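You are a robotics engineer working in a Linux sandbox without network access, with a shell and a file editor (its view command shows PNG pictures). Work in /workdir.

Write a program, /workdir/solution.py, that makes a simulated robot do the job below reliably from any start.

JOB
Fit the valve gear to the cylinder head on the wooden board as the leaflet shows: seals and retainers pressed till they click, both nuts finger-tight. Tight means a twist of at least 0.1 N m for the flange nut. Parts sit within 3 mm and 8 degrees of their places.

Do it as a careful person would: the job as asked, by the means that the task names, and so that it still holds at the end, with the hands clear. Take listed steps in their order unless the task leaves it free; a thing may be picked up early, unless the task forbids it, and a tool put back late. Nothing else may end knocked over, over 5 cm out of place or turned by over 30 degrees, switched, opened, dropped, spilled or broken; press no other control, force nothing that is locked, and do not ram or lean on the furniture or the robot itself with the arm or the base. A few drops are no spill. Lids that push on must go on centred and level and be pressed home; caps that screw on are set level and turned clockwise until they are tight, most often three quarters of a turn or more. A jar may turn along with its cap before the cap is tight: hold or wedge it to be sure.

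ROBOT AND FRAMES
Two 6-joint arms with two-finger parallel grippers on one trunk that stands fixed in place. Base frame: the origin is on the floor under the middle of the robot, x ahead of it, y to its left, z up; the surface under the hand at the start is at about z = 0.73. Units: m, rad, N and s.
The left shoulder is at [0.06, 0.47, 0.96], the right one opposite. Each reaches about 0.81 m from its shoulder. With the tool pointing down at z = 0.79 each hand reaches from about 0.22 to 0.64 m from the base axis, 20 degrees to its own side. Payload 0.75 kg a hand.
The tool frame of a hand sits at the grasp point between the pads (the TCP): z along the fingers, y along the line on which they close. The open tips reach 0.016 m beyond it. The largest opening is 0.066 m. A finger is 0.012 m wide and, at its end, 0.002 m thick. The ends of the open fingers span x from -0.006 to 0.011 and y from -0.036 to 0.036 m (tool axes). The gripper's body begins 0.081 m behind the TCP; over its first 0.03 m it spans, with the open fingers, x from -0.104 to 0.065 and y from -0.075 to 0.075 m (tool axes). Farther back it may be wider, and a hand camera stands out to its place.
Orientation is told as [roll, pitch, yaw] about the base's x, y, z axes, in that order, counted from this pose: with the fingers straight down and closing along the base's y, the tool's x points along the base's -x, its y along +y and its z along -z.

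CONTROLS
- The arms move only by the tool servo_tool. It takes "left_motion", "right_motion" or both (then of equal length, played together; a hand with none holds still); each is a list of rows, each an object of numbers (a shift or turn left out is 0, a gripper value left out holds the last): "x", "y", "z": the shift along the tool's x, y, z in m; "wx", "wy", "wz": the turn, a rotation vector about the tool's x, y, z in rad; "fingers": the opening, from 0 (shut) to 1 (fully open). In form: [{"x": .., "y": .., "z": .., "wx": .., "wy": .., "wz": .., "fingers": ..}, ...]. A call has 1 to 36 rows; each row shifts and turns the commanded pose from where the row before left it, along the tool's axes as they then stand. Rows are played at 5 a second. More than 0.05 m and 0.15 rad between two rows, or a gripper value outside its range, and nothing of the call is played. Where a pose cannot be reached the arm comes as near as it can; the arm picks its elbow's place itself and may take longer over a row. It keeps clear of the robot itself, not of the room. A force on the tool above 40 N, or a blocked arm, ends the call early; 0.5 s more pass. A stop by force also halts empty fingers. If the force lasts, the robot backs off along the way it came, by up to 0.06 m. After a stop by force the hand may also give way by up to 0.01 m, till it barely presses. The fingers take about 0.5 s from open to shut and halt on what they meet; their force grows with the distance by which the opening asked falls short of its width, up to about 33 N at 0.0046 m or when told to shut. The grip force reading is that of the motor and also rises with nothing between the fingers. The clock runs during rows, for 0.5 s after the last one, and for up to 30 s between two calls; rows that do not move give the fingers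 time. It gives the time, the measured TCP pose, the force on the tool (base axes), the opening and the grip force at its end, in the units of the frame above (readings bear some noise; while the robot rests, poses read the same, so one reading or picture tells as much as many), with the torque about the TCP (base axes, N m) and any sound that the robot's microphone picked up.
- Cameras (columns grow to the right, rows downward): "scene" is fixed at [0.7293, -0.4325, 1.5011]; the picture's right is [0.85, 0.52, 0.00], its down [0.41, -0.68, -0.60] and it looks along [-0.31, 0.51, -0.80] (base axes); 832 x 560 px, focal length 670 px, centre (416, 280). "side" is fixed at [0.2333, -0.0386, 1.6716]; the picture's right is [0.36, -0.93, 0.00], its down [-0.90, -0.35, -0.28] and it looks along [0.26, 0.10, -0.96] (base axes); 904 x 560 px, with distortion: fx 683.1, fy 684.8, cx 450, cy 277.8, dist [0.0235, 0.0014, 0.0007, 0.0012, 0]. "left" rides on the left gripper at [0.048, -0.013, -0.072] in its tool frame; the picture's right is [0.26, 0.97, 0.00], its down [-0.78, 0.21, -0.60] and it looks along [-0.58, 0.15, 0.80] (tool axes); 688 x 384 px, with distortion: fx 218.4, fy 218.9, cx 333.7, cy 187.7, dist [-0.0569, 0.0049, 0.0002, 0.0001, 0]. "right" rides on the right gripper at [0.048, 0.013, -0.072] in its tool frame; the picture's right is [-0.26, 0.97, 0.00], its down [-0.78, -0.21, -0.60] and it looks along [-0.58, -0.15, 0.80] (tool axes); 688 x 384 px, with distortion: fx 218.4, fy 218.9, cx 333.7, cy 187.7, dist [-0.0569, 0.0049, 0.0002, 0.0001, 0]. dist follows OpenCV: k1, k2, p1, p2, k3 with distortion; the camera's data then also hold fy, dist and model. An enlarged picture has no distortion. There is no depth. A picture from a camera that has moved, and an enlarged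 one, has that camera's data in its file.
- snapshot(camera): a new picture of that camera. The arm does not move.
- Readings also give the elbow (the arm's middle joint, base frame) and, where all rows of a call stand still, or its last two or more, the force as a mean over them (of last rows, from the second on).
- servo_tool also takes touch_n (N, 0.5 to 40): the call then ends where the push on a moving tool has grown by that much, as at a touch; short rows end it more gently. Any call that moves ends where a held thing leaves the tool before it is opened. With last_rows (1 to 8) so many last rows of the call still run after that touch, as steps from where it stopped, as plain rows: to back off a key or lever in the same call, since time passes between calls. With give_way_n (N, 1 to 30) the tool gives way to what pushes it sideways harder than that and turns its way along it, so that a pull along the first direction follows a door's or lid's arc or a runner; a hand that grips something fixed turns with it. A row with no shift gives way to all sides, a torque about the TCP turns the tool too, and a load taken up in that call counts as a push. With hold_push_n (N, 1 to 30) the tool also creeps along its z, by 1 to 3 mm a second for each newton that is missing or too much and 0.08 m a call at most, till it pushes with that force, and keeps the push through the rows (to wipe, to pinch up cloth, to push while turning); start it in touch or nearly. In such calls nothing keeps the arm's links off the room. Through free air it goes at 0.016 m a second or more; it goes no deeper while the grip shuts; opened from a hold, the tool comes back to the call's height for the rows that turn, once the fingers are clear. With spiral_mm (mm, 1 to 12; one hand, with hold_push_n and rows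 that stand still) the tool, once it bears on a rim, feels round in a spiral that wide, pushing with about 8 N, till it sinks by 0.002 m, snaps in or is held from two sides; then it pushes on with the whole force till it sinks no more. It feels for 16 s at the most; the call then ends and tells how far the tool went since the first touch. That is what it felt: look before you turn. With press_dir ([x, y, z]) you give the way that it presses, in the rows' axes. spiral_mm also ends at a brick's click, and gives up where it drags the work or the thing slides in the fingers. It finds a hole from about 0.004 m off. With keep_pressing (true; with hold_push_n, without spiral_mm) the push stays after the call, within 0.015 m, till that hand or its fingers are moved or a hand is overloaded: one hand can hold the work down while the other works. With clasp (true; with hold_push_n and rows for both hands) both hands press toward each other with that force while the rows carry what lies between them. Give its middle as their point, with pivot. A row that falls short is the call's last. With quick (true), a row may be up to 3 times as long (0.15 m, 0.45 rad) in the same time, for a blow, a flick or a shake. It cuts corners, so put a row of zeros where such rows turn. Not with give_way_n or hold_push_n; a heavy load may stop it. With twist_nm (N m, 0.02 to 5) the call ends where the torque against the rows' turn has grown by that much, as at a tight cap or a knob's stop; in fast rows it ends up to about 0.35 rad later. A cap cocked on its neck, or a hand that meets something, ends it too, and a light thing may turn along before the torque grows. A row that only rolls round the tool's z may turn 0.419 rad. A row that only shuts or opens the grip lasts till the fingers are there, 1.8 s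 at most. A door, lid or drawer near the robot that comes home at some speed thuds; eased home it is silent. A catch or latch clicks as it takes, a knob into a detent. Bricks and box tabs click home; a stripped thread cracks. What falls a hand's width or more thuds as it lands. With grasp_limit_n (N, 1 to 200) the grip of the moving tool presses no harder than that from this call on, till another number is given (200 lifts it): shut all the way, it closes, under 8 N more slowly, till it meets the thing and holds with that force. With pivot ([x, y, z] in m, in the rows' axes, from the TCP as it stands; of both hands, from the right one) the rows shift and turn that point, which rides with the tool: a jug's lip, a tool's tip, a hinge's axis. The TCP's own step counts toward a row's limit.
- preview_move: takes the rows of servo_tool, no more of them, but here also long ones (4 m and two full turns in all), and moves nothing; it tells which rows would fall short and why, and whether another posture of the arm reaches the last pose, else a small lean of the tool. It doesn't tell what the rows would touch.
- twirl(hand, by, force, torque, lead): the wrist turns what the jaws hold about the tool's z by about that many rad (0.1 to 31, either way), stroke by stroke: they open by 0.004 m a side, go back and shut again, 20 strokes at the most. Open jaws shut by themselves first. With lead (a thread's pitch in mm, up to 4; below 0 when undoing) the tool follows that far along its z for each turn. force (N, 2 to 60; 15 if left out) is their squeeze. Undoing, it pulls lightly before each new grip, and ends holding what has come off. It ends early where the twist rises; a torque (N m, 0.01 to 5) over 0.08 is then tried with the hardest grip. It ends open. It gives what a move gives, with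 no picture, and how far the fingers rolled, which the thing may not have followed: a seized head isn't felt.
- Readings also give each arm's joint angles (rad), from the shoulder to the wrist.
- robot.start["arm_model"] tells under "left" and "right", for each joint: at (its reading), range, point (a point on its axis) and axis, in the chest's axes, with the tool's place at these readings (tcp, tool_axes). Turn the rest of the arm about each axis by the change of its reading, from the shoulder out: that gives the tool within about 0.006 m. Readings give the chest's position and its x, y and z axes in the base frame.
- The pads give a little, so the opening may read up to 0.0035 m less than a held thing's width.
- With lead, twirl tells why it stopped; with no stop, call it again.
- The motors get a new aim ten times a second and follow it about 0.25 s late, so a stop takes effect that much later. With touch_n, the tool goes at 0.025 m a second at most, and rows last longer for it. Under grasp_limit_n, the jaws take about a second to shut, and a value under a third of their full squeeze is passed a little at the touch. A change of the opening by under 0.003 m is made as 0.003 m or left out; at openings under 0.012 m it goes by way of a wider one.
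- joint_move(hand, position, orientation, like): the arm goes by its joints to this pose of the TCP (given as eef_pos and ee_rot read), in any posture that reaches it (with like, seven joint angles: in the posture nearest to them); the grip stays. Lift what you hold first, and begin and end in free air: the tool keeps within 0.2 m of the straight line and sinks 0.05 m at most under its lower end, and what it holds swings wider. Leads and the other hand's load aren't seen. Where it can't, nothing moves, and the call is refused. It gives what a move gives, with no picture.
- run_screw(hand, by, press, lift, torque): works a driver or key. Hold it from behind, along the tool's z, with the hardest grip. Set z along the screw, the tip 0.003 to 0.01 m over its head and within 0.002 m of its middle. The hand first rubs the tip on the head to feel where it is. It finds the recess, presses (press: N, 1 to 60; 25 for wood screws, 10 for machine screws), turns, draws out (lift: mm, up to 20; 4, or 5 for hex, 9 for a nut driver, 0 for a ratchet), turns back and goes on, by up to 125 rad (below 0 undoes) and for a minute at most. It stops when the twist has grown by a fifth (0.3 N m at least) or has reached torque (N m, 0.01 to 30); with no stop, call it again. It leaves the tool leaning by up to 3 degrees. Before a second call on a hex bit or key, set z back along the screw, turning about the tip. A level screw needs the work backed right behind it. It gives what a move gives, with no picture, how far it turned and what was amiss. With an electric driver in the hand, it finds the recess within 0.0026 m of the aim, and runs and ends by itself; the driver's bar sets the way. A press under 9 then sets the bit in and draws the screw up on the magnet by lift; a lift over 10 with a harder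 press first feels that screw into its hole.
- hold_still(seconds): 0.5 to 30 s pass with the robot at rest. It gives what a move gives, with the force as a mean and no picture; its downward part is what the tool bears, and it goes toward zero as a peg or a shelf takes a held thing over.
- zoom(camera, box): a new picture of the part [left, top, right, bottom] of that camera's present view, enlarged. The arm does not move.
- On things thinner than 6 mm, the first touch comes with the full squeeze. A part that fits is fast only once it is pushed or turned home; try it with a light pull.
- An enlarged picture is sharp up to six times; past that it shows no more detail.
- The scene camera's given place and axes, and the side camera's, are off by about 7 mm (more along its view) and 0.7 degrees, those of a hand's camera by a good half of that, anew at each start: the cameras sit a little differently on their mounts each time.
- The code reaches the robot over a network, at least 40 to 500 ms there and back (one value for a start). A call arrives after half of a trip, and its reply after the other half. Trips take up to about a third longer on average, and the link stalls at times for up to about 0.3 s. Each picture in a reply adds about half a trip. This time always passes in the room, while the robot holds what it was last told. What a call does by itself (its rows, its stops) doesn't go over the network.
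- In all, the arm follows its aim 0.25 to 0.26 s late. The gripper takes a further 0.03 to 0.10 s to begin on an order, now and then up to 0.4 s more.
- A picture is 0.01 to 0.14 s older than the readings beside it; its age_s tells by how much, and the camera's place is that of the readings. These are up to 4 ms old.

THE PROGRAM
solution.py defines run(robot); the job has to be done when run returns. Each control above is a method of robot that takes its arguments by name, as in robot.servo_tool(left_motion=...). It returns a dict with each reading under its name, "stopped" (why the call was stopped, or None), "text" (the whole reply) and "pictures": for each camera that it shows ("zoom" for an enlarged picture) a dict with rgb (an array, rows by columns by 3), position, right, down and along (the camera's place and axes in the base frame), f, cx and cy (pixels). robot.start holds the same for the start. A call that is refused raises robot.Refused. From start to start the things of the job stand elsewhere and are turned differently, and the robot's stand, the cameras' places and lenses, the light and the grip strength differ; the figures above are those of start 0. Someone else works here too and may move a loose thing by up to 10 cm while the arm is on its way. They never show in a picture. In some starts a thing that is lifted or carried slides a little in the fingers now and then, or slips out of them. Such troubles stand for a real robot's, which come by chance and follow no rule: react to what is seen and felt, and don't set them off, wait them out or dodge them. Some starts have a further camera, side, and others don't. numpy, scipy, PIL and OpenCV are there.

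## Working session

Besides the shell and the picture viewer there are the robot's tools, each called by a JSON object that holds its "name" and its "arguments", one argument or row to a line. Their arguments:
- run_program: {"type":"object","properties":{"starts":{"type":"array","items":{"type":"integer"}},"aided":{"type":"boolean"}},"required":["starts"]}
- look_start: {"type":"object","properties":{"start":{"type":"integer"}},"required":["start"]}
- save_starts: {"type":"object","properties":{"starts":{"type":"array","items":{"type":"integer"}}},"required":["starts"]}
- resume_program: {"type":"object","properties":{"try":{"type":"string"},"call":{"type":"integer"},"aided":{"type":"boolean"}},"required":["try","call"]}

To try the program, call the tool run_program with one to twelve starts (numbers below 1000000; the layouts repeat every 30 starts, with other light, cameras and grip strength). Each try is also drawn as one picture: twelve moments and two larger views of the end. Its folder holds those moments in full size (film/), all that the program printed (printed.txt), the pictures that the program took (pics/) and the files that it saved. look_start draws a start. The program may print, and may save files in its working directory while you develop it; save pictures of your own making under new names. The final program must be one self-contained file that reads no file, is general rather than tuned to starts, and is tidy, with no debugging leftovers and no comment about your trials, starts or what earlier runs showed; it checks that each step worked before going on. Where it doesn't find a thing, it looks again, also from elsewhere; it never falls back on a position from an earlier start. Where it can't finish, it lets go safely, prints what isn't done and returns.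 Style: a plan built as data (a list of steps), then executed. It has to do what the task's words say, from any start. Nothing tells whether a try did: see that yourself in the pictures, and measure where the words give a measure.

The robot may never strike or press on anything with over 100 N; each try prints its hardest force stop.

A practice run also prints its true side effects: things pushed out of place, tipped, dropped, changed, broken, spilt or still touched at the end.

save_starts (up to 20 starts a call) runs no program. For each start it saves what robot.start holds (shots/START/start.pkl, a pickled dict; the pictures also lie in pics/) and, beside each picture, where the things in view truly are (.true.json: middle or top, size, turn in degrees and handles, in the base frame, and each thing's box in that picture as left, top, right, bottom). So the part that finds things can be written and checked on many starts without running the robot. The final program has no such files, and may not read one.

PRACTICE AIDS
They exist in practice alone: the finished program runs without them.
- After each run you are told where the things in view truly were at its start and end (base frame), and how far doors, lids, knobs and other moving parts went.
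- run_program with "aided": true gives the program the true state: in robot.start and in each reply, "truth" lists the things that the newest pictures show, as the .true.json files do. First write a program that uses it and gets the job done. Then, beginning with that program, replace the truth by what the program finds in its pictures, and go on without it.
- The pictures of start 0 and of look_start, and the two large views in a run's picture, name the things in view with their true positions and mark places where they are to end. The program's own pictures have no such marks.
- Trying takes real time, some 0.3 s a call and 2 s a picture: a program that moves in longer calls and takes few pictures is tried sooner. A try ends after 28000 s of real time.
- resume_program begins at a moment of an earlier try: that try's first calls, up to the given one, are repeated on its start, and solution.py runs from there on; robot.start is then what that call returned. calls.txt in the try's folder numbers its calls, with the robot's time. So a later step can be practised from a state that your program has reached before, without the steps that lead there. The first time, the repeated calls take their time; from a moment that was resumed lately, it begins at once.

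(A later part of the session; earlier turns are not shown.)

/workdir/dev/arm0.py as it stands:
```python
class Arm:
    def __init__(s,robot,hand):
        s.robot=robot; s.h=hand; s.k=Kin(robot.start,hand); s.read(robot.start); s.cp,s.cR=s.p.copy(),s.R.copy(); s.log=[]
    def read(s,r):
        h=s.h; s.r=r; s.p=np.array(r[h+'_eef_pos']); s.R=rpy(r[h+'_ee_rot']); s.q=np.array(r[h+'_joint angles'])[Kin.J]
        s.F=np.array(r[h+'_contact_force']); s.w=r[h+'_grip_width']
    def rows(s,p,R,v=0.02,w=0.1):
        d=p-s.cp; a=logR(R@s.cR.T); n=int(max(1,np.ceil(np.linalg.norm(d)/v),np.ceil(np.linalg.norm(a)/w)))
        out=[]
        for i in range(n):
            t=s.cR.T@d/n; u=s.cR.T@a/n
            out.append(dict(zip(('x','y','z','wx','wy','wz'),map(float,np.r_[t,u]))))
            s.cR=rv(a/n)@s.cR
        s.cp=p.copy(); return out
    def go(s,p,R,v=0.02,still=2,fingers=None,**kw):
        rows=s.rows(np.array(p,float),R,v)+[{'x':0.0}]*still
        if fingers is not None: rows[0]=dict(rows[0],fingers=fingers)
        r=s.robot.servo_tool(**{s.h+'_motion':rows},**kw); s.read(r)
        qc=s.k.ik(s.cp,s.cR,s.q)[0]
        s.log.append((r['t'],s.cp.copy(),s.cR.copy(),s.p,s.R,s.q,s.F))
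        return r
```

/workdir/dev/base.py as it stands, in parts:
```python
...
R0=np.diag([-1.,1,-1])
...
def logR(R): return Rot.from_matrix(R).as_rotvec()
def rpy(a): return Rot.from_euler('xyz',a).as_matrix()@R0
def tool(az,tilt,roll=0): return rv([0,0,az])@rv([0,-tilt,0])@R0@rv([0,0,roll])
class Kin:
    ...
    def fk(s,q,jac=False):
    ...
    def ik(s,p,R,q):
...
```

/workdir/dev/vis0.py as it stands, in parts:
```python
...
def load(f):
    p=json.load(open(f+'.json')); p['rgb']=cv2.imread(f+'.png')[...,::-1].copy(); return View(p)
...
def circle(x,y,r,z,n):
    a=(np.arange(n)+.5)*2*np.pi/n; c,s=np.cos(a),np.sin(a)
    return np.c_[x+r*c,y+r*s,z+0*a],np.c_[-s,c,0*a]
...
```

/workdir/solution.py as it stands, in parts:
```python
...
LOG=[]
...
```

View /workdir/v/a.png

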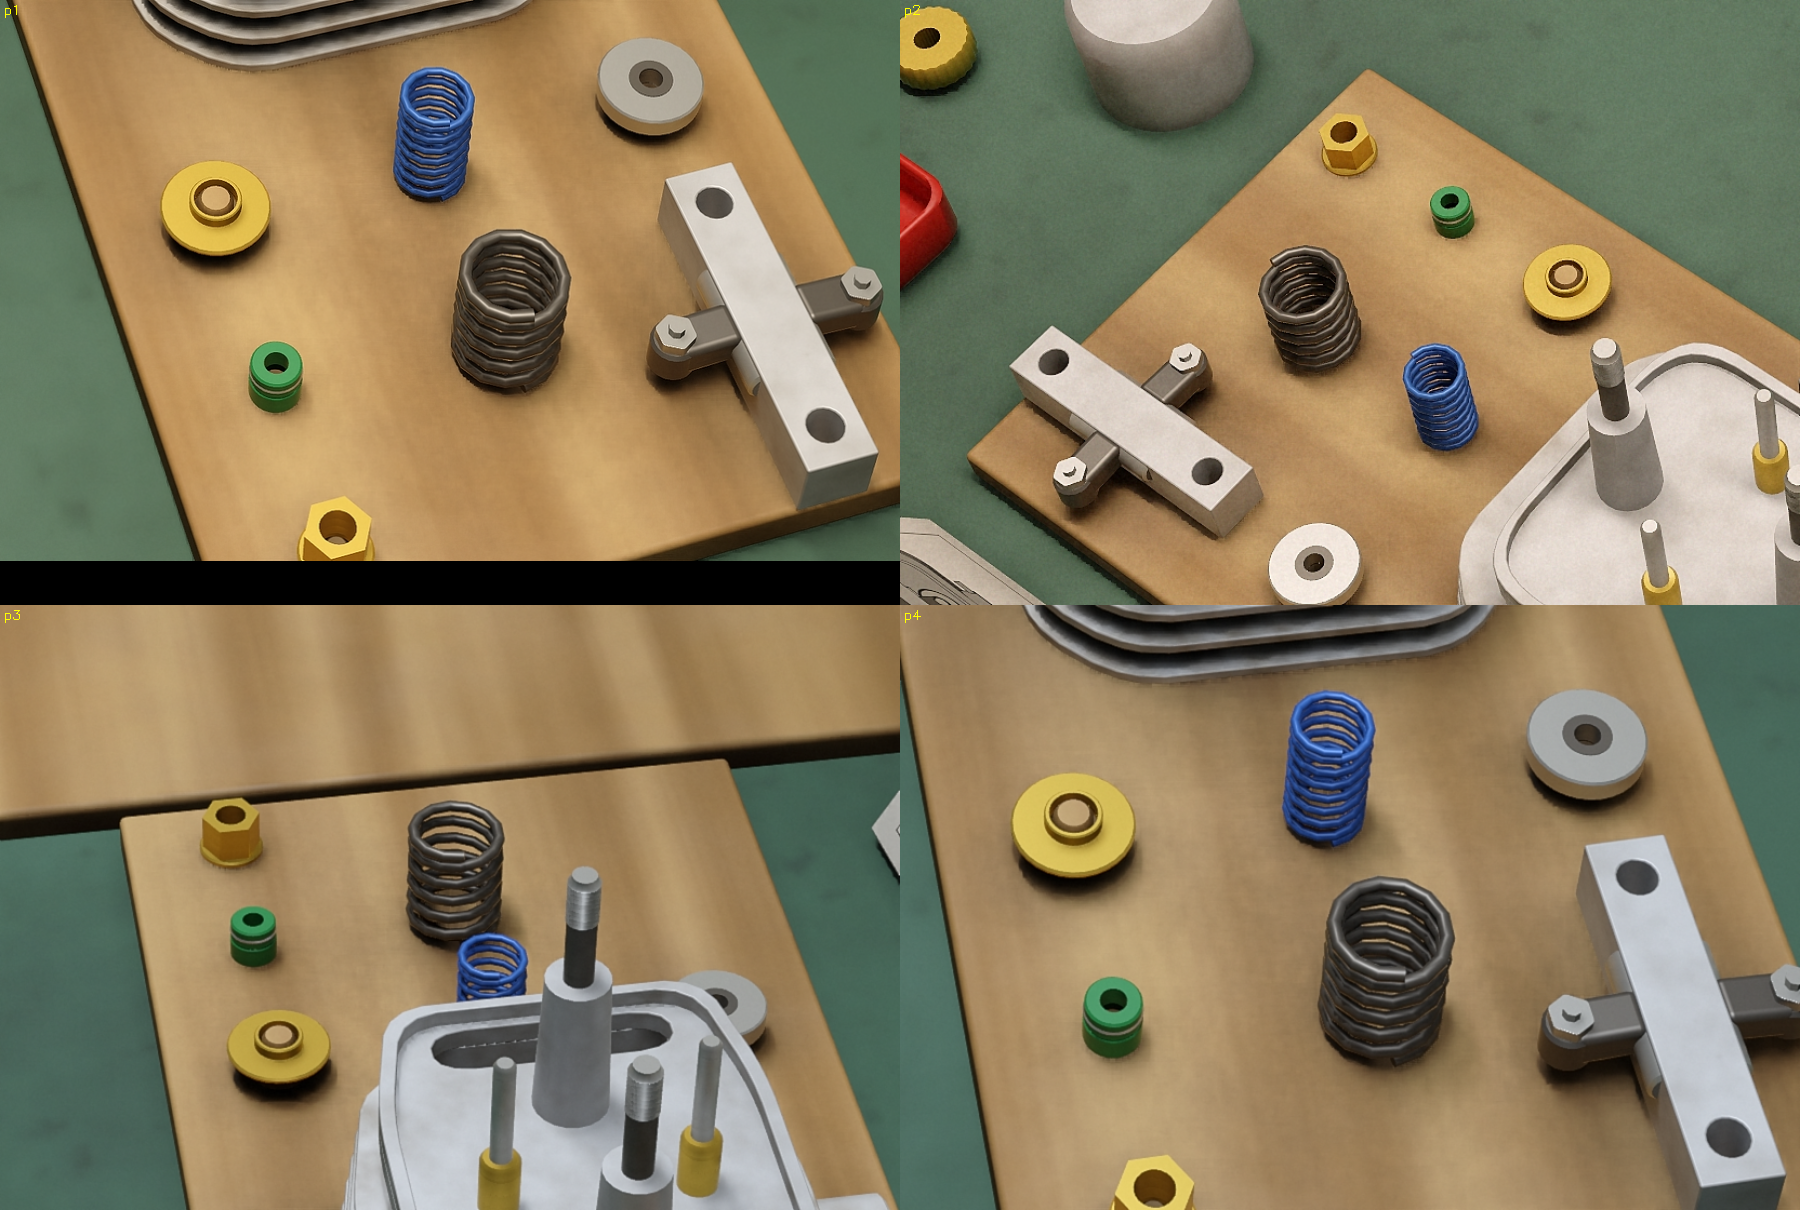

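View /workdir/v/b.png

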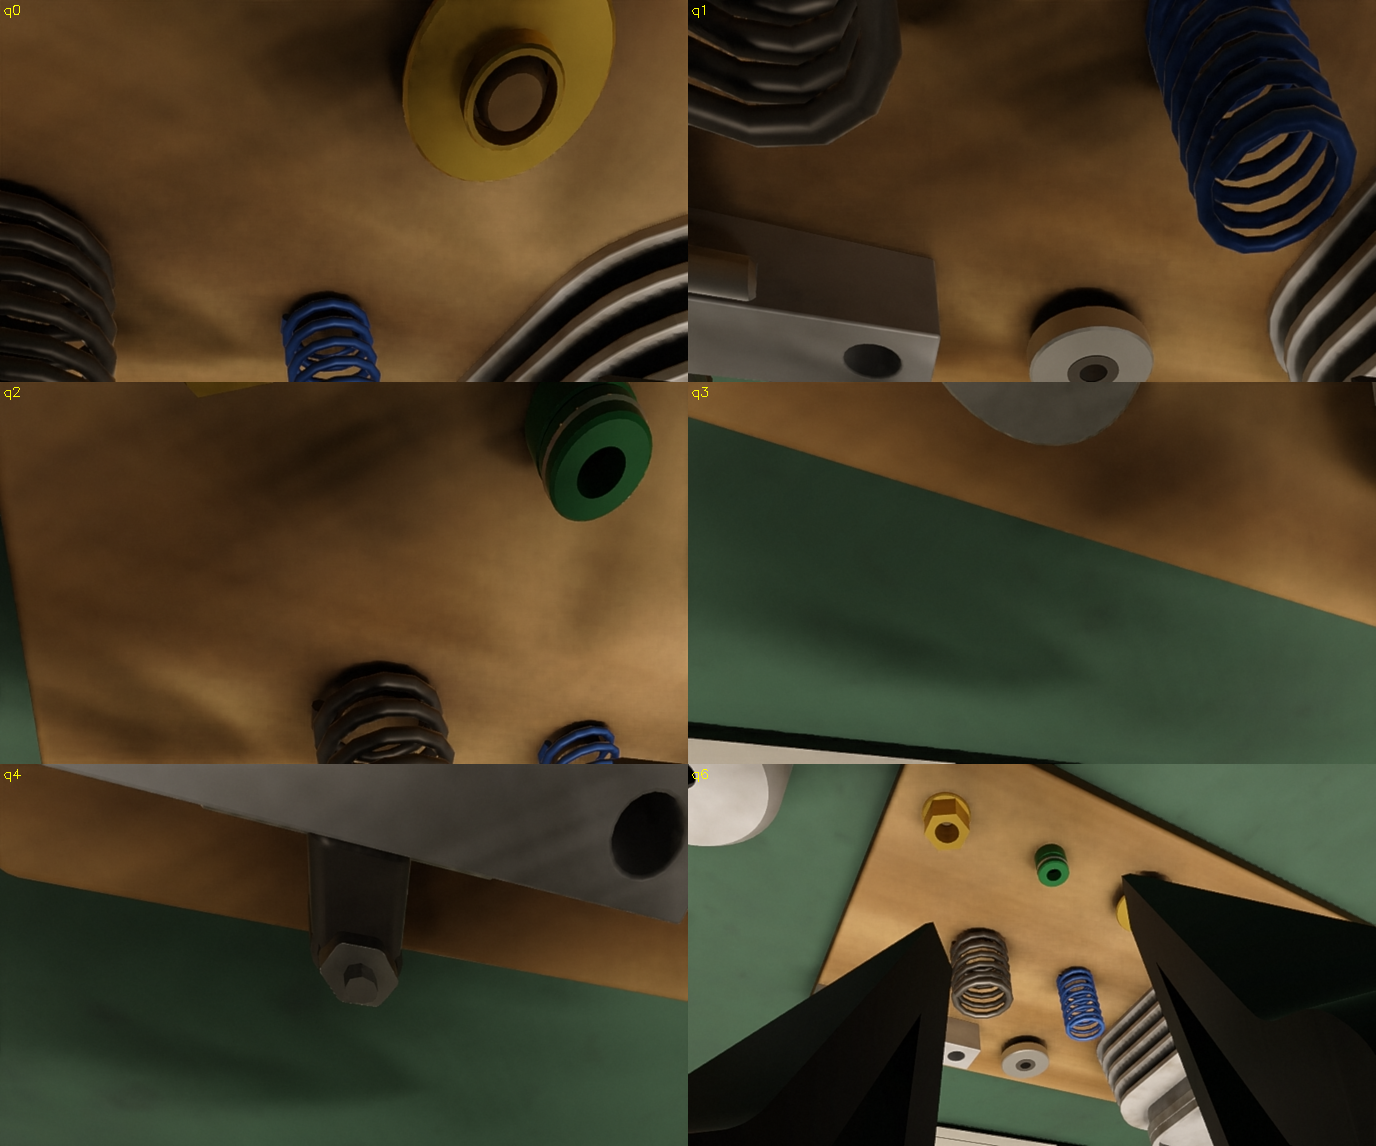

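```bash
cd /workdir; cat > dev/e4.py <<'E'
def run(robot):
    A={h:Arm(robot,h) for h in('left','right')}; rng=np.random.default_rng(2); LOG=[]
    print(robot.preview_move(left_motion=[{'z':0.01}])['text']); print(robot.preview_move(left_motion=[{'x':-0.4}])['text'])
    for P,t in (([.50,.12,.93],.55),([.50,.14,.82],.45)):
        for h,a in A.items():
            sg=1 if h=='left' else -1; R=tool(-sg*.7,t); p=np.array(P)*[1,sg,1]+[0,.015,0]
            r=robot.joint_move(hand=h,position=list(p),orientation=list(Rot.from_matrix(R@R0.T).as_euler('xyz'))); a.read(r); a.cp,a.cR=p,R; a.q0=a.k.ik(p,R,a.q)[0]; a.qc=a.q0.copy()
            a.band=np.array([3.5,20,8,4,5,4])*1e-3; a.dir=np.ones(6); a.z=np.zeros(6)
        for i in range(45):
            kw={}
            for h,a in A.items():
                if i%9==0: a.dir=-a.dir if i else rng.choice([-1,1],6); d=a.dir*a.band*1.7
                else: d=a.dir*rng.choice([0,.5,1,1,2,2,4,8],6)*1e-3
                a.qc=a.qc+d; kw[h+'_motion']=a.rows(*a.k.fk(a.qc),v=.04)+[{'x':0.}]*2
            n=max(map(len,kw.values())); kw={k:v+[{'x':0.}]*(n-len(v)) for k,v in kw.items()}
            r=robot.servo_tool(**kw)
            for h,a in A.items(): a.read(r); LOG.append((h,a.qc.copy(),r))
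    pickle.dump(({k:v for k,v in robot.start.items() if k!='pictures'},LOG),open('log.pkl','wb'))
E
cat dev/base.py dev/arm0.py dev/e4.py > solution.py
```

```text
(no output)
```

{"name": "run_program", "arguments": {
  "starts": [1,2]
}}

```text
start 1: the program ran to its end; ended at 131 s after 96 calls; force stops 0; side effects: none; picture: runs/008_start1/film.png
truly, at the start (base frame, m): spring seat middle [0.479, 0.127, 0.752], turned -90.0 degrees; inner valve spring middle [0.536, 0.127, 0.759], turned -90.0 degrees; outer valve spring middle [0.536, 0.18, 0.759], turned -90.0 degrees; spring seat middle [0.479, -0.097, 0.752], turned -90.0 degrees; inner valve spring middle [0.536, -0.097, 0.759], turned -90.0 degrees; outer valve spring middle [0.536, -0.15, 0.759], turned -90.0 degrees; rocker carrier middle [0.595, -0.168, 0.751], turned -90.0 degrees; stem seal middle [0.479, 0.175, 0.748], turned -90.0 degrees; spring retainer middle [0.597, 0.123, 0.748], turned -90.0 degrees; flange nut middle [0.479, 0.22, 0.748], turned -90.0 degrees; stem seal middle [0.479, -0.145, 0.748], turned -90.0 degrees; spring retainer middle [0.597, -0.093, 0.748], turned -90.0 degrees; flange nut middle [0.479, -0.19, 0.748], turned -90.0 degrees; float bowl middle [0.482, -0.27, 0.752], turned -90.0 degrees; lapped cylinder head middle [0.541, 0.016, 0.806], turned -90.0 degrees; parts board middle [0.539, 0.015, 0.742], turned -90.0 degrees
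truly, at the end (base frame, m): spring seat middle [0.479, 0.127, 0.752], turned -90.0 degrees; inner valve spring middle [0.536, 0.127, 0.759], turned -90.0 degrees; outer valve spring middle [0.536, 0.18, 0.759], turned -90.0 degrees; spring seat middle [0.479, -0.097, 0.752], turned -90.0 degrees; inner valve spring middle [0.536, -0.097, 0.759], turned -90.0 degrees; outer valve spring middle [0.536, -0.15, 0.759], turned -90.0 degrees; rocker carrier middle [0.595, -0.168, 0.751], turned -90.0 degrees; stem seal middle [0.479, 0.175, 0.748], turned -90.0 degrees; spring retainer middle [0.597, 0.123, 0.748], turned -90.0 degrees; flange nut middle [0.479, 0.22, 0.748], turned -90.0 degrees; stem seal middle [0.479, -0.145, 0.748], turned -90.0 degrees; spring retainer middle [0.597, -0.093, 0.748], turned -90.0 degrees; flange nut middle [0.479, -0.19, 0.748], turned -90.0 degrees; float bowl middle [0.482, -0.27, 0.752], turned -90.0 degrees; lapped cylinder head middle [0.541, 0.016, 0.806], turned -90.0 degrees; parts board middle [0.539, 0.015, 0.742], turned -90.0 degrees
every row is in reach
left hand would fall short: row 1 (row 1: the arm is stretched; short by 0.261 m and 0.0 rad; no clear posture reaches the last pose from here)

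start 2: the program ran to its end; ended at 132 s after 96 calls; force stops 0; side effects: none; picture: runs/008_start2/film.png
truly, at the start (base frame, m): spring seat middle [0.479, 0.127, 0.752], turned -90.0 degrees; inner valve spring middle [0.536, 0.127, 0.759], turned -90.0 degrees; outer valve spring middle [0.536, 0.18, 0.759], turned -90.0 degrees; spring seat middle [0.479, -0.097, 0.752], turned -90.0 degrees; inner valve spring middle [0.536, -0.097, 0.759], turned -90.0 degrees; outer valve spring middle [0.536, -0.15, 0.759], turned -90.0 degrees; rocker carrier middle [0.595, -0.168, 0.751], turned -90.0 degrees; stem seal middle [0.479, 0.175, 0.748], turned -90.0 degrees; spring retainer middle [0.597, 0.123, 0.748], turned -90.0 degrees; flange nut middle [0.479, 0.22, 0.748], turned -90.0 degrees; stem seal middle [0.479, -0.145, 0.748], turned -90.0 degrees; spring retainer middle [0.597, -0.093, 0.748], turned -90.0 degrees; flange nut middle [0.479, -0.19, 0.748], turned -90.0 degrees; lapped cylinder head middle [0.541, 0.016, 0.806], turned -90.0 degrees; float bowl middle [0.482, -0.27, 0.752], turned -90.0 degrees; parts board middle [0.539, 0.015, 0.742], turned -90.0 degrees
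truly, at the end (base frame, m): spring seat middle [0.479, 0.127, 0.752], turned -90.0 degrees; inner valve spring middle [0.536, 0.127, 0.759], turned -90.0 degrees; outer valve spring middle [0.536, 0.18, 0.759], turned -90.0 degrees; spring seat middle [0.479, -0.097, 0.752], turned -90.0 degrees; inner valve spring middle [0.536, -0.097, 0.759], turned -90.0 degrees; outer valve spring middle [0.536, -0.15, 0.759], turned -90.0 degrees; rocker carrier middle [0.595, -0.168, 0.751], turned -90.0 degrees; stem seal middle [0.479, 0.175, 0.748], turned -90.0 degrees; spring retainer middle [0.597, 0.123, 0.748], turned -90.0 degrees; flange nut middle [0.479, 0.22, 0.748], turned -90.0 degrees; stem seal middle [0.479, -0.145, 0.748], turned -90.0 degrees; spring retainer middle [0.597, -0.093, 0.748], turned -90.0 degrees; flange nut middle [0.479, -0.19, 0.748], turned -90.0 degrees; float bowl middle [0.482, -0.27, 0.752], turned -90.0 degrees; lapped cylinder head middle [0.541, 0.016, 0.806], turned -90.0 degrees; parts board middle [0.539, 0.015, 0.742], turned -90.0 degrees
every row is in reach
left hand would fall short: row 1 (row 1: the arm is stretched; short by 0.286 m and 0.0 rad; no clear posture reaches the last pose from here)
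```

```bash
cd /workdir; cat > dev/t7.py <<'E'
from base import *
import glob
np.set_printoptions(precision=1)
for f in sorted(glob.glob('/workdir/runs/008*/log.pkl')):
  st,LOG=pickle.load(open(f,'rb'))
  for h in('left','right'):
    k=Kin(st,h); E=[];T=[];Q=[];C=[]
    for hh,qc,r in LOG:
        if hh!=h: continue
        q0=np.array(r[h+'_joint angles'])[k.J]; q=k.ik(np.array(r[h+'_eef_pos']),rpy(r[h+'_ee_rot']),q0)[0]; J=k.fk(q,True)[2]
        E.append(qc-q); T.append(-J.T@np.r_[r[h+'_mean force'],r[h+'_ft_torque']]); Q.append(q); C.append(qc); 
    E,T,Q,C=map(np.array,(E,T,Q,C))
    fit=[np.polyfit(E[:45,j],T[:45,j],1) for j in range(6)]
    print(f[-20:],h,'kp',np.array([x[0] for x in fit]),'off',np.array([x[1] for x in fit])*1e3,'res',np.array([np.std(np.polyval(fit[j],E[:45,j])-T[:45,j]) for j in range(6)])*1e3,'ik-q',(q-q0)*1e3)
    if f.endswith('start1/log.pkl') and h=='left':
        for i in list(range(1,28))+list(range(46,64)): print(i,'dc',(C[i]-C[i-1])*1e3,'dq',(Q[i]-Q[i-1])*1e3,'e',E[i]*1e3)
    for a in (0,45):
        dq=np.diff(Q[a:a+45],axis=0); e=E[a+1:a+45]
        print('   hi',np.array([e[dq[:,j]>.0015,j].mean() for j in range(6)])*1e3,np.array([e[dq[:,j]>.0015,j].std() for j in range(6)])*1e3,'lo',np.array([e[dq[:,j]<-.0015,j].mean() for j in range(6)])*1e3,np.array([e[dq[:,j]<-.0015,j].std() for j in range(6)])*1e3)
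E
python3 dev/t7.py
```

```text
s/008_start1/log.pkl left kp [ 90.9 140.  313.4  -4.  148.5  -0.1] off [  98.6 2808.6 1550.7    7.4  288.6  -14. ] res [ 205.8  478.7 1098.    72.9  534.5   53.7] ik-q [ 0.1  1.2 -0.   2.  -0.1 -2.9]
1 dc [ 8.  -0.5 -8.   0.  -2.   1. ] dq [ 6.7  0.4 -6.7  2.8 -2.6 -0.6] e [  3.7 -40.8 -13.3  -2.5  -5.2   4. ]
2 dc [ 2. -1. -2. -2. -8.  1.] dq [ 2.3 -1.  -6.7 -0.7 -4.4  2.8] e [  3.4 -40.8  -8.6  -3.7  -8.9   2.3]
3 dc [ 1.  -1.   0.  -0.5 -1.   1. ] dq [ 1.2 -1.5 -0.1 -0.1 -0.5  2. ] e [  3.2 -40.3  -8.5  -4.1  -9.4   1.2]
4 dc [ 8.  -1.  -8.  -8.  -0.5  1. ] dq [  8.1  -0.   -1.5 -10.9  -6.1   5.7] e [  3.1 -41.3 -15.1  -1.2  -3.9  -3.4]
5 dc [ 8.  -0.5 -1.  -8.  -2.   2. ] dq [ 7.  -1.4 -5.6 -3.9 -2.4 -7.4] e [  4.1 -40.4 -10.5  -5.3  -3.4   6. ]
6 dc [ 2. -2. -4. -2. -1.  4.] dq [  4.2  -0.4  -1.  -10.   -2.   14.2] e [  1.9 -42.  -13.5   2.6  -2.5  -4.2]
7 dc [ 0. -4. -1. -1.  0.  2.] dq [ 0.  -1.  -1.1  2.2 -0.8 -3.4] e [  1.9 -45.  -13.4  -0.6  -1.7   1.1]
8 dc [ 1.  0. -2.  0. -2.  2.] dq [ 1.2 -1.3 -2.4 -2.9  1.7  5.1] e [  1.7 -43.6 -13.    2.4  -5.3  -2. ]
9 dc [-6.  34.  13.6  6.8  8.5 -6.8] dq [-2.2 -0.4  1.1  8.8  1.6 -9. ] e [-2.1 -9.3 -0.5  0.4  1.6  0.2]
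10 dc [-1.  1.  2.  8.  4. -2.] dq [-1.8  0.5  1.1  9.3 13.  -2.6] e [-1.2 -8.8  0.4 -0.9 -7.4  0.8]
11 dc [-8.   0.5  1.   0.5  4.  -2. ] dq [-6.1  0.7 -0.  -6.8  0.   5.4] e [-3.2 -9.   1.4  6.4 -3.4 -6.6]
12 dc [-1.  0.  1.  1.  2. -1.] dq [-2.8 -1.   3.4  6.1 -2.1 -7.3] e [-1.4 -8.  -1.   1.3  0.7 -0.3]
13 dc [-4.  4.  0.  2.  8. -2.] dq [-0.8  1.6  1.5 -1.2  2.9  4.4] e [-4.7 -5.6 -2.5  4.5  5.9 -6.7]
14 dc [0. 2. 8. 2. 0. 0.] dq [-2.1  1.5  5.1  3.9  6.6 -6.9] e [-2.5 -5.1  0.4  2.6 -0.7  0.2]
15 dc [0. 0. 0. 1. 1. 0.] dq [ 0.6  0.2  1.8 -0.4 -2.1  0.8] e [-3.1 -5.3 -1.5  4.   2.3 -0.6]
16 dc [-2.  8.  1.  1.  1. -1.] dq [-3.   7.7 -1.6  3.8  3.1  1.9] e [-2.2 -5.   1.1  1.2  0.2 -3.4]
17 dc [-4.   2.   2.   0.   4.  -0.5] dq [-4.2  2.3  3.4  1.1  2.4 -2.9] e [-1.9 -5.3 -0.3  0.1  1.8 -1. ]
18 dc [  6.  -34.  -13.6  -6.8  -8.5   6.8] dq [ 2.5 -0.5 -3.1 -8.7  1.2  7.5] e [  1.5 -38.8 -10.8   2.   -7.8  -1.7]
19 dc [ 1. -2.  0. -1. -2.  8.] dq [  0.6  -0.4  -0.7  -0.9 -10.    3.1] e [  1.8 -40.4 -10.1   1.9   0.2   3.2]
20 dc [ 8. -2. -8. -4. -2.  0.] dq [ 6.1 -0.7 -0.9  3.4 -0.2 -2.6] e [  3.7 -41.6 -17.2  -5.5  -1.6   5.8]
21 dc [ 8.  -8.  -8.  -4.  -0.5  4. ] dq [ 10.3  -6.   -9.5 -10.9   0.1   9.5] e [  1.5 -43.6 -15.7   1.4  -2.2   0.4]
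22 dc [ 8.  0.  0. -1.  0.  2.] dq [10.1 -0.5 -4.1 -7.1  0.4 12.6] e [ -0.6 -43.1 -11.6   7.5  -2.6 -10.3]
23 dc [ 8. -4. -4. -2. -2.  4.] dq [ 8.4 -1.2 -1.9 -1.  -1.   2.1] e [ -1.1 -46.  -13.7   6.5  -3.6  -8.4]
24 dc [ 0. -8. -4.  0. -1.  8.] dq [ 0.1 -7.2 -7.6  6.3  2.  -2.1] e [ -1.2 -46.8 -10.1   0.3  -6.6   1.7]
25 dc [ 1. -2. -2. -1. -2.  0.] dq [ 0.6 -3.9 -0.2 -1.1 -1.9  2.2] e [ -0.7 -44.9 -11.9   0.3  -6.6  -0.5]
26 dc [ 1.  -0.5 -1.  -1.  -0.5  1. ] dq [-0.3 -0.6 -2.1  0.3  0.7 -0.4] e [  0.5 -44.7 -10.9  -1.   -7.9   0.9]
27 dc [-6.  34.  13.6  6.8  8.5 -6.8] dq [-3.5  0.   1.9  5.   2.3 -2.8] e [ -2.  -10.7   0.8   0.8  -1.6  -3.1]
46 dc [ 2.  4.  1. -1.  2. -1.] dq [ 1.4  7.3  0.9 -1.2  8.8  1.1] e [ 5.5 -5.3 -3.4 -8.8  0.3  8.8]
47 dc [ 2.   0.   8.  -1.   0.5 -1. ] dq [ 2.9  0.2  3.4 -2.  -1.7 -1.3] e [ 4.5 -5.5  1.3 -7.8  2.5  9.1]
48 dc [ 2.  1.  1.  0.  8. -4.] dq [ 3.3  2.3 -0.2 -3.6 11.8  1.5] e [ 3.2 -6.8  2.4 -4.3 -1.3  3.6]
49 dc [ 1.  0.  1. -1.  1. -4.] dq [ 0.5  0.6  1.3  0.6  0.2 -2. ] e [ 3.7 -7.4  2.1 -5.9 -0.5  1.6]
50 dc [ 0.   0.   0.5 -2.   1.  -1. ] dq [  3.    0.5   1.1 -10.1   0.5   2.2] e [ 0.7 -7.9  1.5  2.2 -0.  -1.5]
51 dc [ 0.  1.  4. -8.  4.  0.] dq [ -0.4   0.7   3.6   7.1   0.4 -17.2] e [  1.2  -7.6   2.  -13.    3.6  15.6]
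52 dc [ 0.5  1.   0.5 -1.   0.   0. ] dq [-0.1 -0.   1.5 -0.8 -0.6  1.4] e [  1.8  -6.6   1.  -13.2   4.2  14.2]
53 dc [ 1.   1.   8.  -0.5  0.  -0.5] dq [  0.9   1.    4.7 -14.9   6.1  13.5] e [ 1.9 -6.6  4.2  1.2 -1.9  0.2]
54 dc [ -6.  -34.  -13.6   6.8  -8.5   6.8] dq [ -2.3  -0.1   0.3   4.3 -11.8  10.1] e [ -1.7 -40.4  -9.7   3.7   1.5  -3.2]
55 dc [ 0.  -1.  -0.5  1.  -2.   2. ] dq [-0.3 -0.7  0.3  0.9 -1.5 -1. ] e [ -1.4 -40.7 -10.5   3.8   1.   -0.1]
56 dc [-2. -1. -1.  2. -2.  2.] dq [-0.8 -1.8  1.2  2.3 -1.1  3.8] e [ -2.6 -39.9 -12.6   3.5   0.1  -2. ]
57 dc [-4. -2. -2.  2. -2.  1.] dq [-1.6 -0.6 -0.  -4.5 -1.8  5.3] e [ -5.  -41.3 -14.6  10.   -0.1  -6.3]
58 dc [-1.  -4.  -0.5  8.  -8.   4. ] dq [ -2.1  -2.1  -3.2   5.6 -10.4   4.6] e [ -4.  -43.2 -12.   12.4   2.3  -6.9]
59 dc [-4.   0.  -0.5  1.  -2.   4. ] dq [-6.5 -1.   0.1 13.4  0.9 -4.9] e [ -1.5 -42.2 -12.5  -0.   -0.5   2. ]
60 dc [ 0.  -2.  -1.   0.5 -2.   4. ] dq [-0.2 -1.3 -3.9 -4.1  2.8 11. ] e [ -1.3 -43.   -9.6   4.5  -5.4  -5. ]
61 dc [-0.5  0.  -0.5  2.  -8.   0. ] dq [ -1.2  -1.3   0.7  13.1  -7.5 -13.7] e [ -0.6 -41.7 -10.8  -6.5  -5.8   8.6]
62 dc [-0.5  0.  -4.   2.   0.   2. ] dq [-1.5  0.4 -3.2  6.9 -3.8 -1.9] e [  0.4 -42.1 -11.6 -11.4  -2.1  12.5]
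63 dc [ 6.  34.  13.6 -6.8  8.5 -6.8] dq [  3.2   0.7   1.1 -11.5   1.4   0.2] e [ 3.2 -8.8  0.9 -6.6  5.   5.5]
   hi [ 1.8 -5.  -0.7  0.4 -2.2 -2.9] [1.5 1.  1.9 2.4 3.9 4.1] lo [ -2.3 -44.7 -10.2   1.7  -2.4   0.1] [0.7 1.  3.7 4.2 3.3 3.8]
   hi [ 2.3 -5.  -0.9 -2.7 -1.3 -1.4] [1.1 1.3 3.  6.1 2.3 3.1] lo [ -2.3 -35.9 -12.   -1.3   0.2   5.3] [ 1.4 15.1  2.1  5.1  3.4  5.9]
s/008_start1/log.pkl right kp [ 97.2 116.6 117.9  -1.6  67.4   3.7] off [   6.5 2204.8  227.4   10.   166.2    8.7] res [ 195.9  468.  1194.    55.2  428.1   47.4] ik-q [ 0.5 -1.1  0.5  2.6 -1.4 -4.4]
   hi [ 2.7 -7.4 -6.3 -0.7 -3.4 -1.4] [0.9 1.6 4.6 2.7 3.2 4.7] lo [ -2.  -44.1  -8.7   1.4  -4.3   1.5] [0.9 1.5 3.7 4.1 4.3 3.9]
   hi [ 3.5 -4.5 -2.5 -3.3 -3.1 -1.9] [1.2 1.7 3.3 3.3 4.  3.9] lo [ -1.9 -44.2 -10.1   2.1  -1.9   4.2] [1.  1.3 4.3 4.2 4.6 4.8]
s/008_start2/log.pkl left kp [ 78.4 140.9 288.2   0.6 110.9   2.2] off [  47.3 2773.  1761.9   27.    98.9   11.2] res [ 225.1  454.5 1082.3   64.3  481.2   32.1] ik-q [ 0.4 -0.1  0.   0.  -0.3  1.1]
   hi [ 1.4 -5.8 -2.5 -0.6 -1.  -2.5] [1.2 1.2 3.  3.  4.2 4.5] lo [ -1.3 -45.1 -13.1   3.   -3.    1.6] [1.1 1.1 2.8 3.  3.5 2.3]
   hi [ 2.  -4.6  0.2 -3.6 -0.7 -1.5] [1.1 0.6 2.6 3.9 3.5 2.9] lo [ -1.  -40.3  -7.8   0.5  -1.1   3.7] [1.5 0.  4.  3.  2.  4.2]
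s/008_start2/log.pkl right kp [107.5 117.7 163.5   0.8  23.2   6.4] off [-110.8 2288.   732.4    2.7   72.3   -9.3] res [ 228.9  545.7 1335.    58.3  529.8   53. ] ik-q [-0.3  0.5 -0.  -0.6  0.5  2. ]
   hi [ 3.  -6.6 -4.8 -2.2 -2.9  0.7] [0.8 0.9 3.4 4.7 3.1 3.9] lo [ -1.4 -42.8  -8.5   0.1  -3.7   4. ] [1.2 3.1 3.1 3.4 4.4 4.4]
   hi [ 3.  -6.3 -1.7 -3.1 -3.3 -0.4] [1.3 1.2 3.3 3.7 3.  6. ] lo [ -1.6 -44.4  -9.    1.3  -1.9   1.6] [1.3 2.  4.4 5.2 3.5 4.8]
```

```bash
cd /workdir; cat > dev/t8.py <<'E'
from base import *
import glob
np.set_printoptions(precision=1)
st,LOG=pickle.load(open('/workdir/runs/008_start1/log.pkl','rb')); h='left'; k=Kin(st,h)
L=[l for l in LOG if l[0]==h]
pq=None
for hh,qc,r in L[:28]:
    q=np.array(r[h+'_joint angles'])[k.J]; p,R=k.fk(q); pc,Rc=k.fk(qc); pm=np.array(r[h+'_eef_pos']); Rm=rpy(r[h+'_ee_rot'])
    print('q/step',q/(2*np.pi/4096)%1,'e',(qc-q)*1e3,'pos-fk',(pm-p)*1e3,'rot-fk',logR(Rm@R.T)*1e3,'F',np.array(r[h+'_mean force']))
for h in('left','right'):
  k=Kin(st,h); L=[l for l in LOG if l[0]==h]
  Q=np.array([np.array(r[h+'_joint angles'])[k.J] for _,_,r in L]); C=np.array([l[1] for l in L]); E=C-Q
  T=np.array([-k.fk(q,True)[2].T@np.r_[l[2][h+'_contact_force'],l[2][h+'_ft_torque']] for q,l in zip(Q,L)])
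  print([np.polyfit(E[:45,j],T[:45,j],1).round(2) for j in range(6)], T.std(0).round(2).tolist())
  for a in (0,45):
    dq=np.diff(Q[a:a+45],axis=0); e=E[a+1:a+45]
    print('   hi',np.array([e[dq[:,j]>.002,j].mean() for j in range(6)])*1e3,np.array([e[dq[:,j]>.002,j].std() for j in range(6)])*1e3,'lo',np.array([e[dq[:,j]<-.002,j].mean() for j in range(6)])*1e3,np.array([e[dq[:,j]<-.002,j].std() for j in range(6)])*1e3)
E
python3 dev/t8.py
```

```text
q/step [0.5 0.7 0.3 0.3 0.3 0.7] e [  3.7 -39.1 -13.    1.3  -6.1   2.8] pos-fk [-0.2 -0.8 -0. ] rot-fk [-1.1  0.3 -0.5] F [ 2.2 -1.3 -3.4]
q/step [0.1 0.7 0.4 0.9 1.  0.7] e [  4.7 -39.6 -15.   -2.7  -6.1   3.8] pos-fk [ 0.2 -0.8  0. ] rot-fk [-0.5 -1.3 -1.2] F [-0.6  0.7 -5. ]
q/step [0.4 0.7 0.8 0.9 0.7 0.7] e [  4.7 -40.6 -10.   -4.7  -9.1   4.8] pos-fk [-0.  -0.7  0.4] rot-fk [-1.2 -0.8  0.6] F [ 0.4  0.1 -4.2]
q/step [0.7 0.4 0.2 0.9 0.7 0.3] e [  3.7 -39.6  -9.   -5.2 -10.1   1.8] pos-fk [ 0.1 -0.2 -0.2] rot-fk [ 0.3 -0.8 -0.3] F [-1.   1.8 -5.3]
q/step [0.3 0.4 0.9 0.1 0.8 0.9] e [  4.7 -40.6 -15.   -4.2  -4.6   1.8] pos-fk [-0.3 -0.5 -0.4] rot-fk [0.  0.2 1.8] F [-0.7  1.2 -5.3]
q/step [0.5 0.8 0.6 0.2 0.9 0.3] e [  4.7 -40.1 -11.   -3.2  -3.6   4.8] pos-fk [-0.2 -0.5  0. ] rot-fk [-1.3  0.5 -0.7] F [ 0.6  0.3 -5.1]
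q/step [0.1 0.8 0.6 0.6 0.6 0.8] e [  2.7 -42.1 -15.    1.8  -2.6  -1.2] pos-fk [ 0.1 -0.5  0.6] rot-fk [-1.7 -0.7  1.5] F [ 2.4 -0.8 -4.5]
q/step [0.1 0.5 0.3 0.6 0.6 0.8] e [  2.7 -44.1 -14.    0.8  -2.6   0.8] pos-fk [-0.1 -0.6 -0.2] rot-fk [-1.3  0.2 -0.5] F [-0.1  0.8 -7.3]
q/step [0.4 0.2 0.  0.6 0.6 0.4] e [  1.7 -42.1 -14.    0.8  -4.6  -1.2] pos-fk [ 0.2  0.1 -0.6] rot-fk [1.6 0.4 0.2] F [ 3.8 -1.7 -4.6]
q/step [0.1 0.2 0.  0.6 0.9 0.8] e [-2.3 -8.1 -0.4  1.6  1.9 -1. ] pos-fk [-0.1  0.1 -0.8] rot-fk [ 0.7  1.5 -0.3] F [ 1.1 -1.2  3.1]
q/step [0.8 0.5 0.3 0.4 0.7 0.2] e [-1.3 -9.1 -0.4 -2.4 -6.1  1. ] pos-fk [0.1 0.1 0.3] rot-fk [ 1.1 -0.6 -0.4] F [-3.2  1.6  1.9]
q/step [0.2 0.5 0.6 0.1 0.7 0.2] e [-2.3 -8.6 -1.4  3.1 -2.1 -1. ] pos-fk [ 0.4 -0.4  0.7] rot-fk [-0.6 -0.8  2.6] F [ 2.  -2.   3.8]
q/step [0.3 0.5 0.6 0.7 0.7 0.7] e [-0.3 -8.6 -0.4 -2.9 -0.1  5. ] pos-fk [-0.1 -0.1  0.2] rot-fk [ 0.4 -1.2  1.9] F [-0.6 -0.8  2.3]
q/step [0.3 0.5 0.6 0.1 1.  0.2] e [-4.3 -4.6 -3.4  3.1  5.9 -4. ] pos-fk [ 0.1 -0.2 -0.2] rot-fk [0.  0.2 1.4] F [ 1.  -1.   3.4]
q/step [0.9 0.8 0.8 0.4 0.6 0.9] e [-2.3 -4.6 -0.4  3.1 -1.1 -2. ] pos-fk [ 0.1 -0.3  0.1] rot-fk [ 0.1 -1.  -1.9] F [ 0.9 -1.4  3.5]
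q/step [0.9 0.4 0.8 0.4 0.6 0.9] e [-2.3 -5.6 -0.4  4.1 -0.1 -2. ] pos-fk [-0.2 -0.4  0. ] rot-fk [-0.5 -1.8 -1.9] F [-0.5  0.1  2.6]
q/step [0.3 0.3 0.1 0.6 0.6 1. ] e [-0.3 -3.6 -1.4  0.1  0.9  0. ] pos-fk [-0.1 -1.1  0.1] rot-fk [-0.8  0.2  0.6] F [ 1.2 -1.4  3.8]
q/step [0.4 0.3 0.4 0.6 0.9 1. ] e [-1.3 -4.6 -1.4  0.1  2.9 -0.5] pos-fk [-0.1 -0.4 -0.1] rot-fk [ 0.2  0.7 -0.3] F [ 0.7 -0.7  3.2]
q/step [0.7 0.3 0.8 0.1 0.5 0.2] e [  2.7 -38.6 -11.    0.3  -6.6   1.3] pos-fk [-0.4 -0.3 -0.2] rot-fk [0.8 1.  0.7] F [-2.6  2.6 -5.1]
q/step [0.3 1.  0.8 0.8 0.3 0.8] e [  2.7 -38.6 -11.    1.3  -0.6   5.3] pos-fk [ 0.  -0.5 -0.6] rot-fk [-0.3  0.5  0.8] F [ 6.1 -3.8 -2.9]
q/step [0.9 1.  0.2 0.8 0.3 0.5] e [  3.7 -40.6 -18.   -2.7  -2.6   4.3] pos-fk [ 0.1 -0.5 -0.2] rot-fk [-1.9  0.5 -0.1] F [-0.4  1.3 -5.8]
q/step [0.8 0.7 0.3 0.6 0.3 0.1] e [  2.7 -43.6 -17.    1.3  -3.1   1.3] pos-fk [-0.  -0.8  0.6] rot-fk [-1.7 -1.5 -0.4] F [-1.1  1.3 -7. ]
q/step [0.9 0.4 0.7 0.7 0.3 0.5] e [ -0.3 -41.6 -13.    9.3  -3.1 -12.7] pos-fk [ 0.1 -0.6 -0.3] rot-fk [-0.6 -0.1 -1.6] F [ 0.6  0.8 -6.5]
q/step [0.2 0.4 0.8 0.7 0.3 0.5] e [ -0.3 -45.6 -14.    7.3  -5.1  -8.7] pos-fk [-0.1 -0.6  0.1] rot-fk [-1.4 -0.8 -0.6] F [-0.1  1.  -7. ]
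q/step [0.2 0.2 0.5 0.3 0.3 0.2] e [ -0.3 -45.6 -13.    0.3  -6.1   1.3] pos-fk [ 0.2 -0.8  0.4] rot-fk [-0.6 -1.1 -1.2] F [-1.1  0.5 -7.6]
q/step [0.2 0.9 0.9 0.6 0.3 0.5] e [  0.7 -45.6 -11.   -2.7  -8.1   2.3] pos-fk [-0.3 -0.3  0.2] rot-fk [ 0.2 -1.7 -0. ] F [ 0.2  0.4 -6.5]
q/step [0.2 0.6 0.6 0.6 0.3 0.5] e [  1.7 -44.1 -10.   -3.7  -8.6   3.3] pos-fk [-0.3 -0.2 -0.6] rot-fk [ 1.4 -0.1  0. ] F [-0.8  0.8 -6.9]
q/step [0.2 0.6 0.2 0.2 1.  0.2] e [ -1.3 -10.1  -0.4   2.1  -1.1  -1.5] pos-fk [-0.2 -0.6  0. ] rot-fk [-1.7  1.3  1.1] F [ 3.1 -2.8  2.4]
[array([109.,  -0.]), array([145.2,   2.9]), array([316.4,   1.8]), array([-2.9, -0. ]), array([141.6,   0.3]), array([ 0.1, -0. ])] [0.39, 2.6, 2.06, 0.08, 0.73, 0.06]
   hi [ 2.6 -4.7 -1.4  0.5 -0.3 -1.6] [1.6 1.8 1.6 2.3 3.4 4.8] lo [ -1.6 -42.4 -12.    1.5  -3.6  -0.4] [0.8 2.8 2.7 3.8 2.9 3.5]
   hi [ 3.1 -4.6 -1.2 -3.3 -0.1  0.4] [1.4 1.8 2.8 6.  2.2 3.6] lo [ -0.9 -42.4 -12.9  -2.5   0.1   6.1] [1.6 2.2 1.6 4.2 3.2 4.8]
[array([81.3,  0. ]), array([107.9,   1.9]), array([104.6,  -0. ]), array([-2.1,  0. ]), array([62.1,  0.1]), array([6.4, 0. ])] [0.39, 1.59, 2.07, 0.08, 1.25, 0.05]
   hi [ 2.4 -7.2 -3.3 -1.3 -3.4 -1.8] [0.6 2.  3.3 2.2 3.4 3.1] lo [ -2.2 -41.5  -9.    0.5  -4.2   1.4] [ 1.1 10.2  2.7  2.2  3.4  2.2]
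   hi [ 3.  -5.4 -1.1 -3.8 -2.2 -2.2] [1.1 1.8 2.9 2.7 4.  4.1] lo [ -2.1 -42.6 -10.4   1.4  -3.3   1.6] [1.6 2.4 2.8 5.2 2.4 5.2]
```

```bash
cd /workdir; cat > dev/e5.py <<'E'
def run(robot):
    A={h:Arm(robot,h) for h in('left','right')}; LOG=[]
    for h,a in A.items():
        sg=1 if h=='left' else -1; R=tool(-sg*.7,.55); p=np.array([.50,.12,.93])*[1,sg,1]+[0,.015,0]
        a.go(p,R); a.qc=a.k.ik(p,R,a.q)[0]
    for j in range(5):
        for i in range(44):
            kw={}
            for h,a in A.items():
                d=(.001 if h=='left' else .002)*(1 if i<26 else -1)*(2 if j>2 else 1)
                if j==1 and i in(0,26): d=np.sign(d)*(.012 if i==0 else .03)
                a.qc=a.qc+np.eye(6)[j]*d; kw[h+'_motion']=a.rows(*a.k.fk(a.qc),v=.04)+[{'x':0.}]*1
            r=robot.servo_tool(**kw)
            for h,a in A.items(): a.read(r); LOG.append((h,a.qc.copy(),r))
    pickle.dump(({k:v for k,v in robot.start.items() if k!='pictures'},LOG),open('log.pkl','wb'))
E
cat dev/base.py dev/arm0.py dev/e5.py > solution.py
cat > dev/plot.py <<'E'
import numpy as np,cv2
def plot(series,w=520,h=260,title=''):
    im=np.full((h,w,3),255,np.uint8); lo=min(np.min(s) for s in series); hi=max(np.max(s) for s in series); n=max(map(len,series))
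    cols=[(0,0,0),(0,0,255),(0,160,0),(255,0,0),(200,0,200),(0,160,200),(120,120,0)]
    Y=lambda y:h-12-(y-lo)/(hi-lo+1e-9)*(h-30)
    st=10**np.floor(np.log10((hi-lo+1e-9)/3)); st*=1 if (hi-lo)/st<9 else 2 if (hi-lo)/st<18 else 5
    for y in np.arange(np.ceil(lo/st)*st,hi,st): cv2.line(im,(0,int(Y(y))),(w,int(Y(y))),(220,220,220)); cv2.putText(im,'%g'%round(y,5),(0,int(Y(y))),0,.35,(0,0,0))
    for s,c in zip(series,cols):
        p=np.c_[25+np.arange(len(s))/n*(w-30),Y(np.array(s))].astype(np.int32); cv2.polylines(im,[p],False,c,1,cv2.LINE_AA)
        if n<120: [cv2.circle(im,tuple(map(int,q)),2,c,-1) for q in p]
    cv2.putText(im,title,(40,12),0,.45,(0,0,0)); return im
E
```

```text
(no output)
```

{"name": "run_program", "arguments": {
  "starts": [1]
}}

```text
start 1: the program ran to its end; ended at 265 s after 222 calls; force stops 0; side effects: none; picture: runs/009_start1/film.png
truly, at the start (base frame, m): spring seat middle [0.479, 0.127, 0.752], turned -90.0 degrees; inner valve spring middle [0.536, 0.127, 0.759], turned -90.0 degrees; outer valve spring middle [0.536, 0.18, 0.759], turned -90.0 degrees; spring seat middle [0.479, -0.097, 0.752], turned -90.0 degrees; inner valve spring middle [0.536, -0.097, 0.759], turned -90.0 degrees; outer valve spring middle [0.536, -0.15, 0.759], turned -90.0 degrees; rocker carrier middle [0.595, -0.168, 0.751], turned -90.0 degrees; stem seal middle [0.479, 0.175, 0.748], turned -90.0 degrees; spring retainer middle [0.597, 0.123, 0.748], turned -90.0 degrees; flange nut middle [0.479, 0.22, 0.748], turned -90.0 degrees; stem seal middle [0.479, -0.145, 0.748], turned -90.0 degrees; spring retainer middle [0.597, -0.093, 0.748], turned -90.0 degrees; flange nut middle [0.479, -0.19, 0.748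], turned -90.0 degrees; float bowl middle [0.482, -0.27, 0.752], turned -90.0 degrees; lapped cylinder head middle [0.541, 0.016, 0.806], turned -90.0 degrees; parts board middle [0.539, 0.015, 0.742], turned -90.0 degrees
truly, at the end (base frame, m): spring seat middle [0.479, 0.127, 0.752], turned -90.0 degrees; inner valve spring middle [0.536, 0.127, 0.759], turned -90.0 degrees; outer valve spring middle [0.536, 0.18, 0.759], turned -90.0 degrees; spring seat middle [0.479, -0.097, 0.752], turned -90.0 degrees; inner valve spring middle [0.536, -0.097, 0.759], turned -90.0 degrees; outer valve spring middle [0.536, -0.15, 0.759], turned -90.0 degrees; rocker carrier middle [0.595, -0.168, 0.751], turned -90.0 degrees; stem seal middle [0.479, 0.175, 0.748], turned -90.0 degrees; spring retainer middle [0.597, 0.123, 0.748], turned -90.0 degrees; flange nut middle [0.479, 0.22, 0.748], turned -90.0 degrees; stem seal middle [0.479, -0.145, 0.748], turned -90.0 degrees; spring retainer middle [0.597, -0.093, 0.748], turned -90.0 degrees; flange nut middle [0.479, -0.19, 0.748], turned -90.0 degrees; lapped cylinder head middle [0.541, 0.016, 0.806], turned -90.0 degrees; parts board middle [0.539, 0.015, 0.742], turned -90.0 degrees; float bowl middle [0.482, -0.27, 0.752], turned -90.0 degrees
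```

```bash
cd /workdir; cat > dev/t9.py <<'E'
from base import *
from plot import plot
st,LOG=pickle.load(open('/workdir/runs/009_start1/log.pkl','rb')); rows=[]
for h in('left','right'):
  k=Kin(st,h); L=[l for l in LOG if l[0]==h]; col=[]
  for j in range(5):
    S=L[j*44:j*44+44]; Q=np.array([np.array(r[h+'_joint angles'])[k.J] for _,_,r in S]); C=np.array([l[1] for l in S]); P=np.array([r[h+'_eef_pos'] for _,_,r in S])
    J=k.fk(Q[0],True)[2][:3,j]; o=[i for i in range(6) if i!=j]
    col.append(plot([(C[:,j]-C[0,j])*1e3,(P-P[0])@J/(J@J)*1e3,(Q[:,j]-Q[0,j])*1e3]+[(Q[:,i]-Q[0,i])*1e3 for i in o[:4]],w=700,h=240,title=f'{h} j{j+1} cmd(black) pos(red) q(green)'))
  rows.append(np.vstack(col))
cv2.imwrite('/workdir/v/a.png',np.hstack(rows))
E
python3 dev/t9.py
```

```text
(no output)
```

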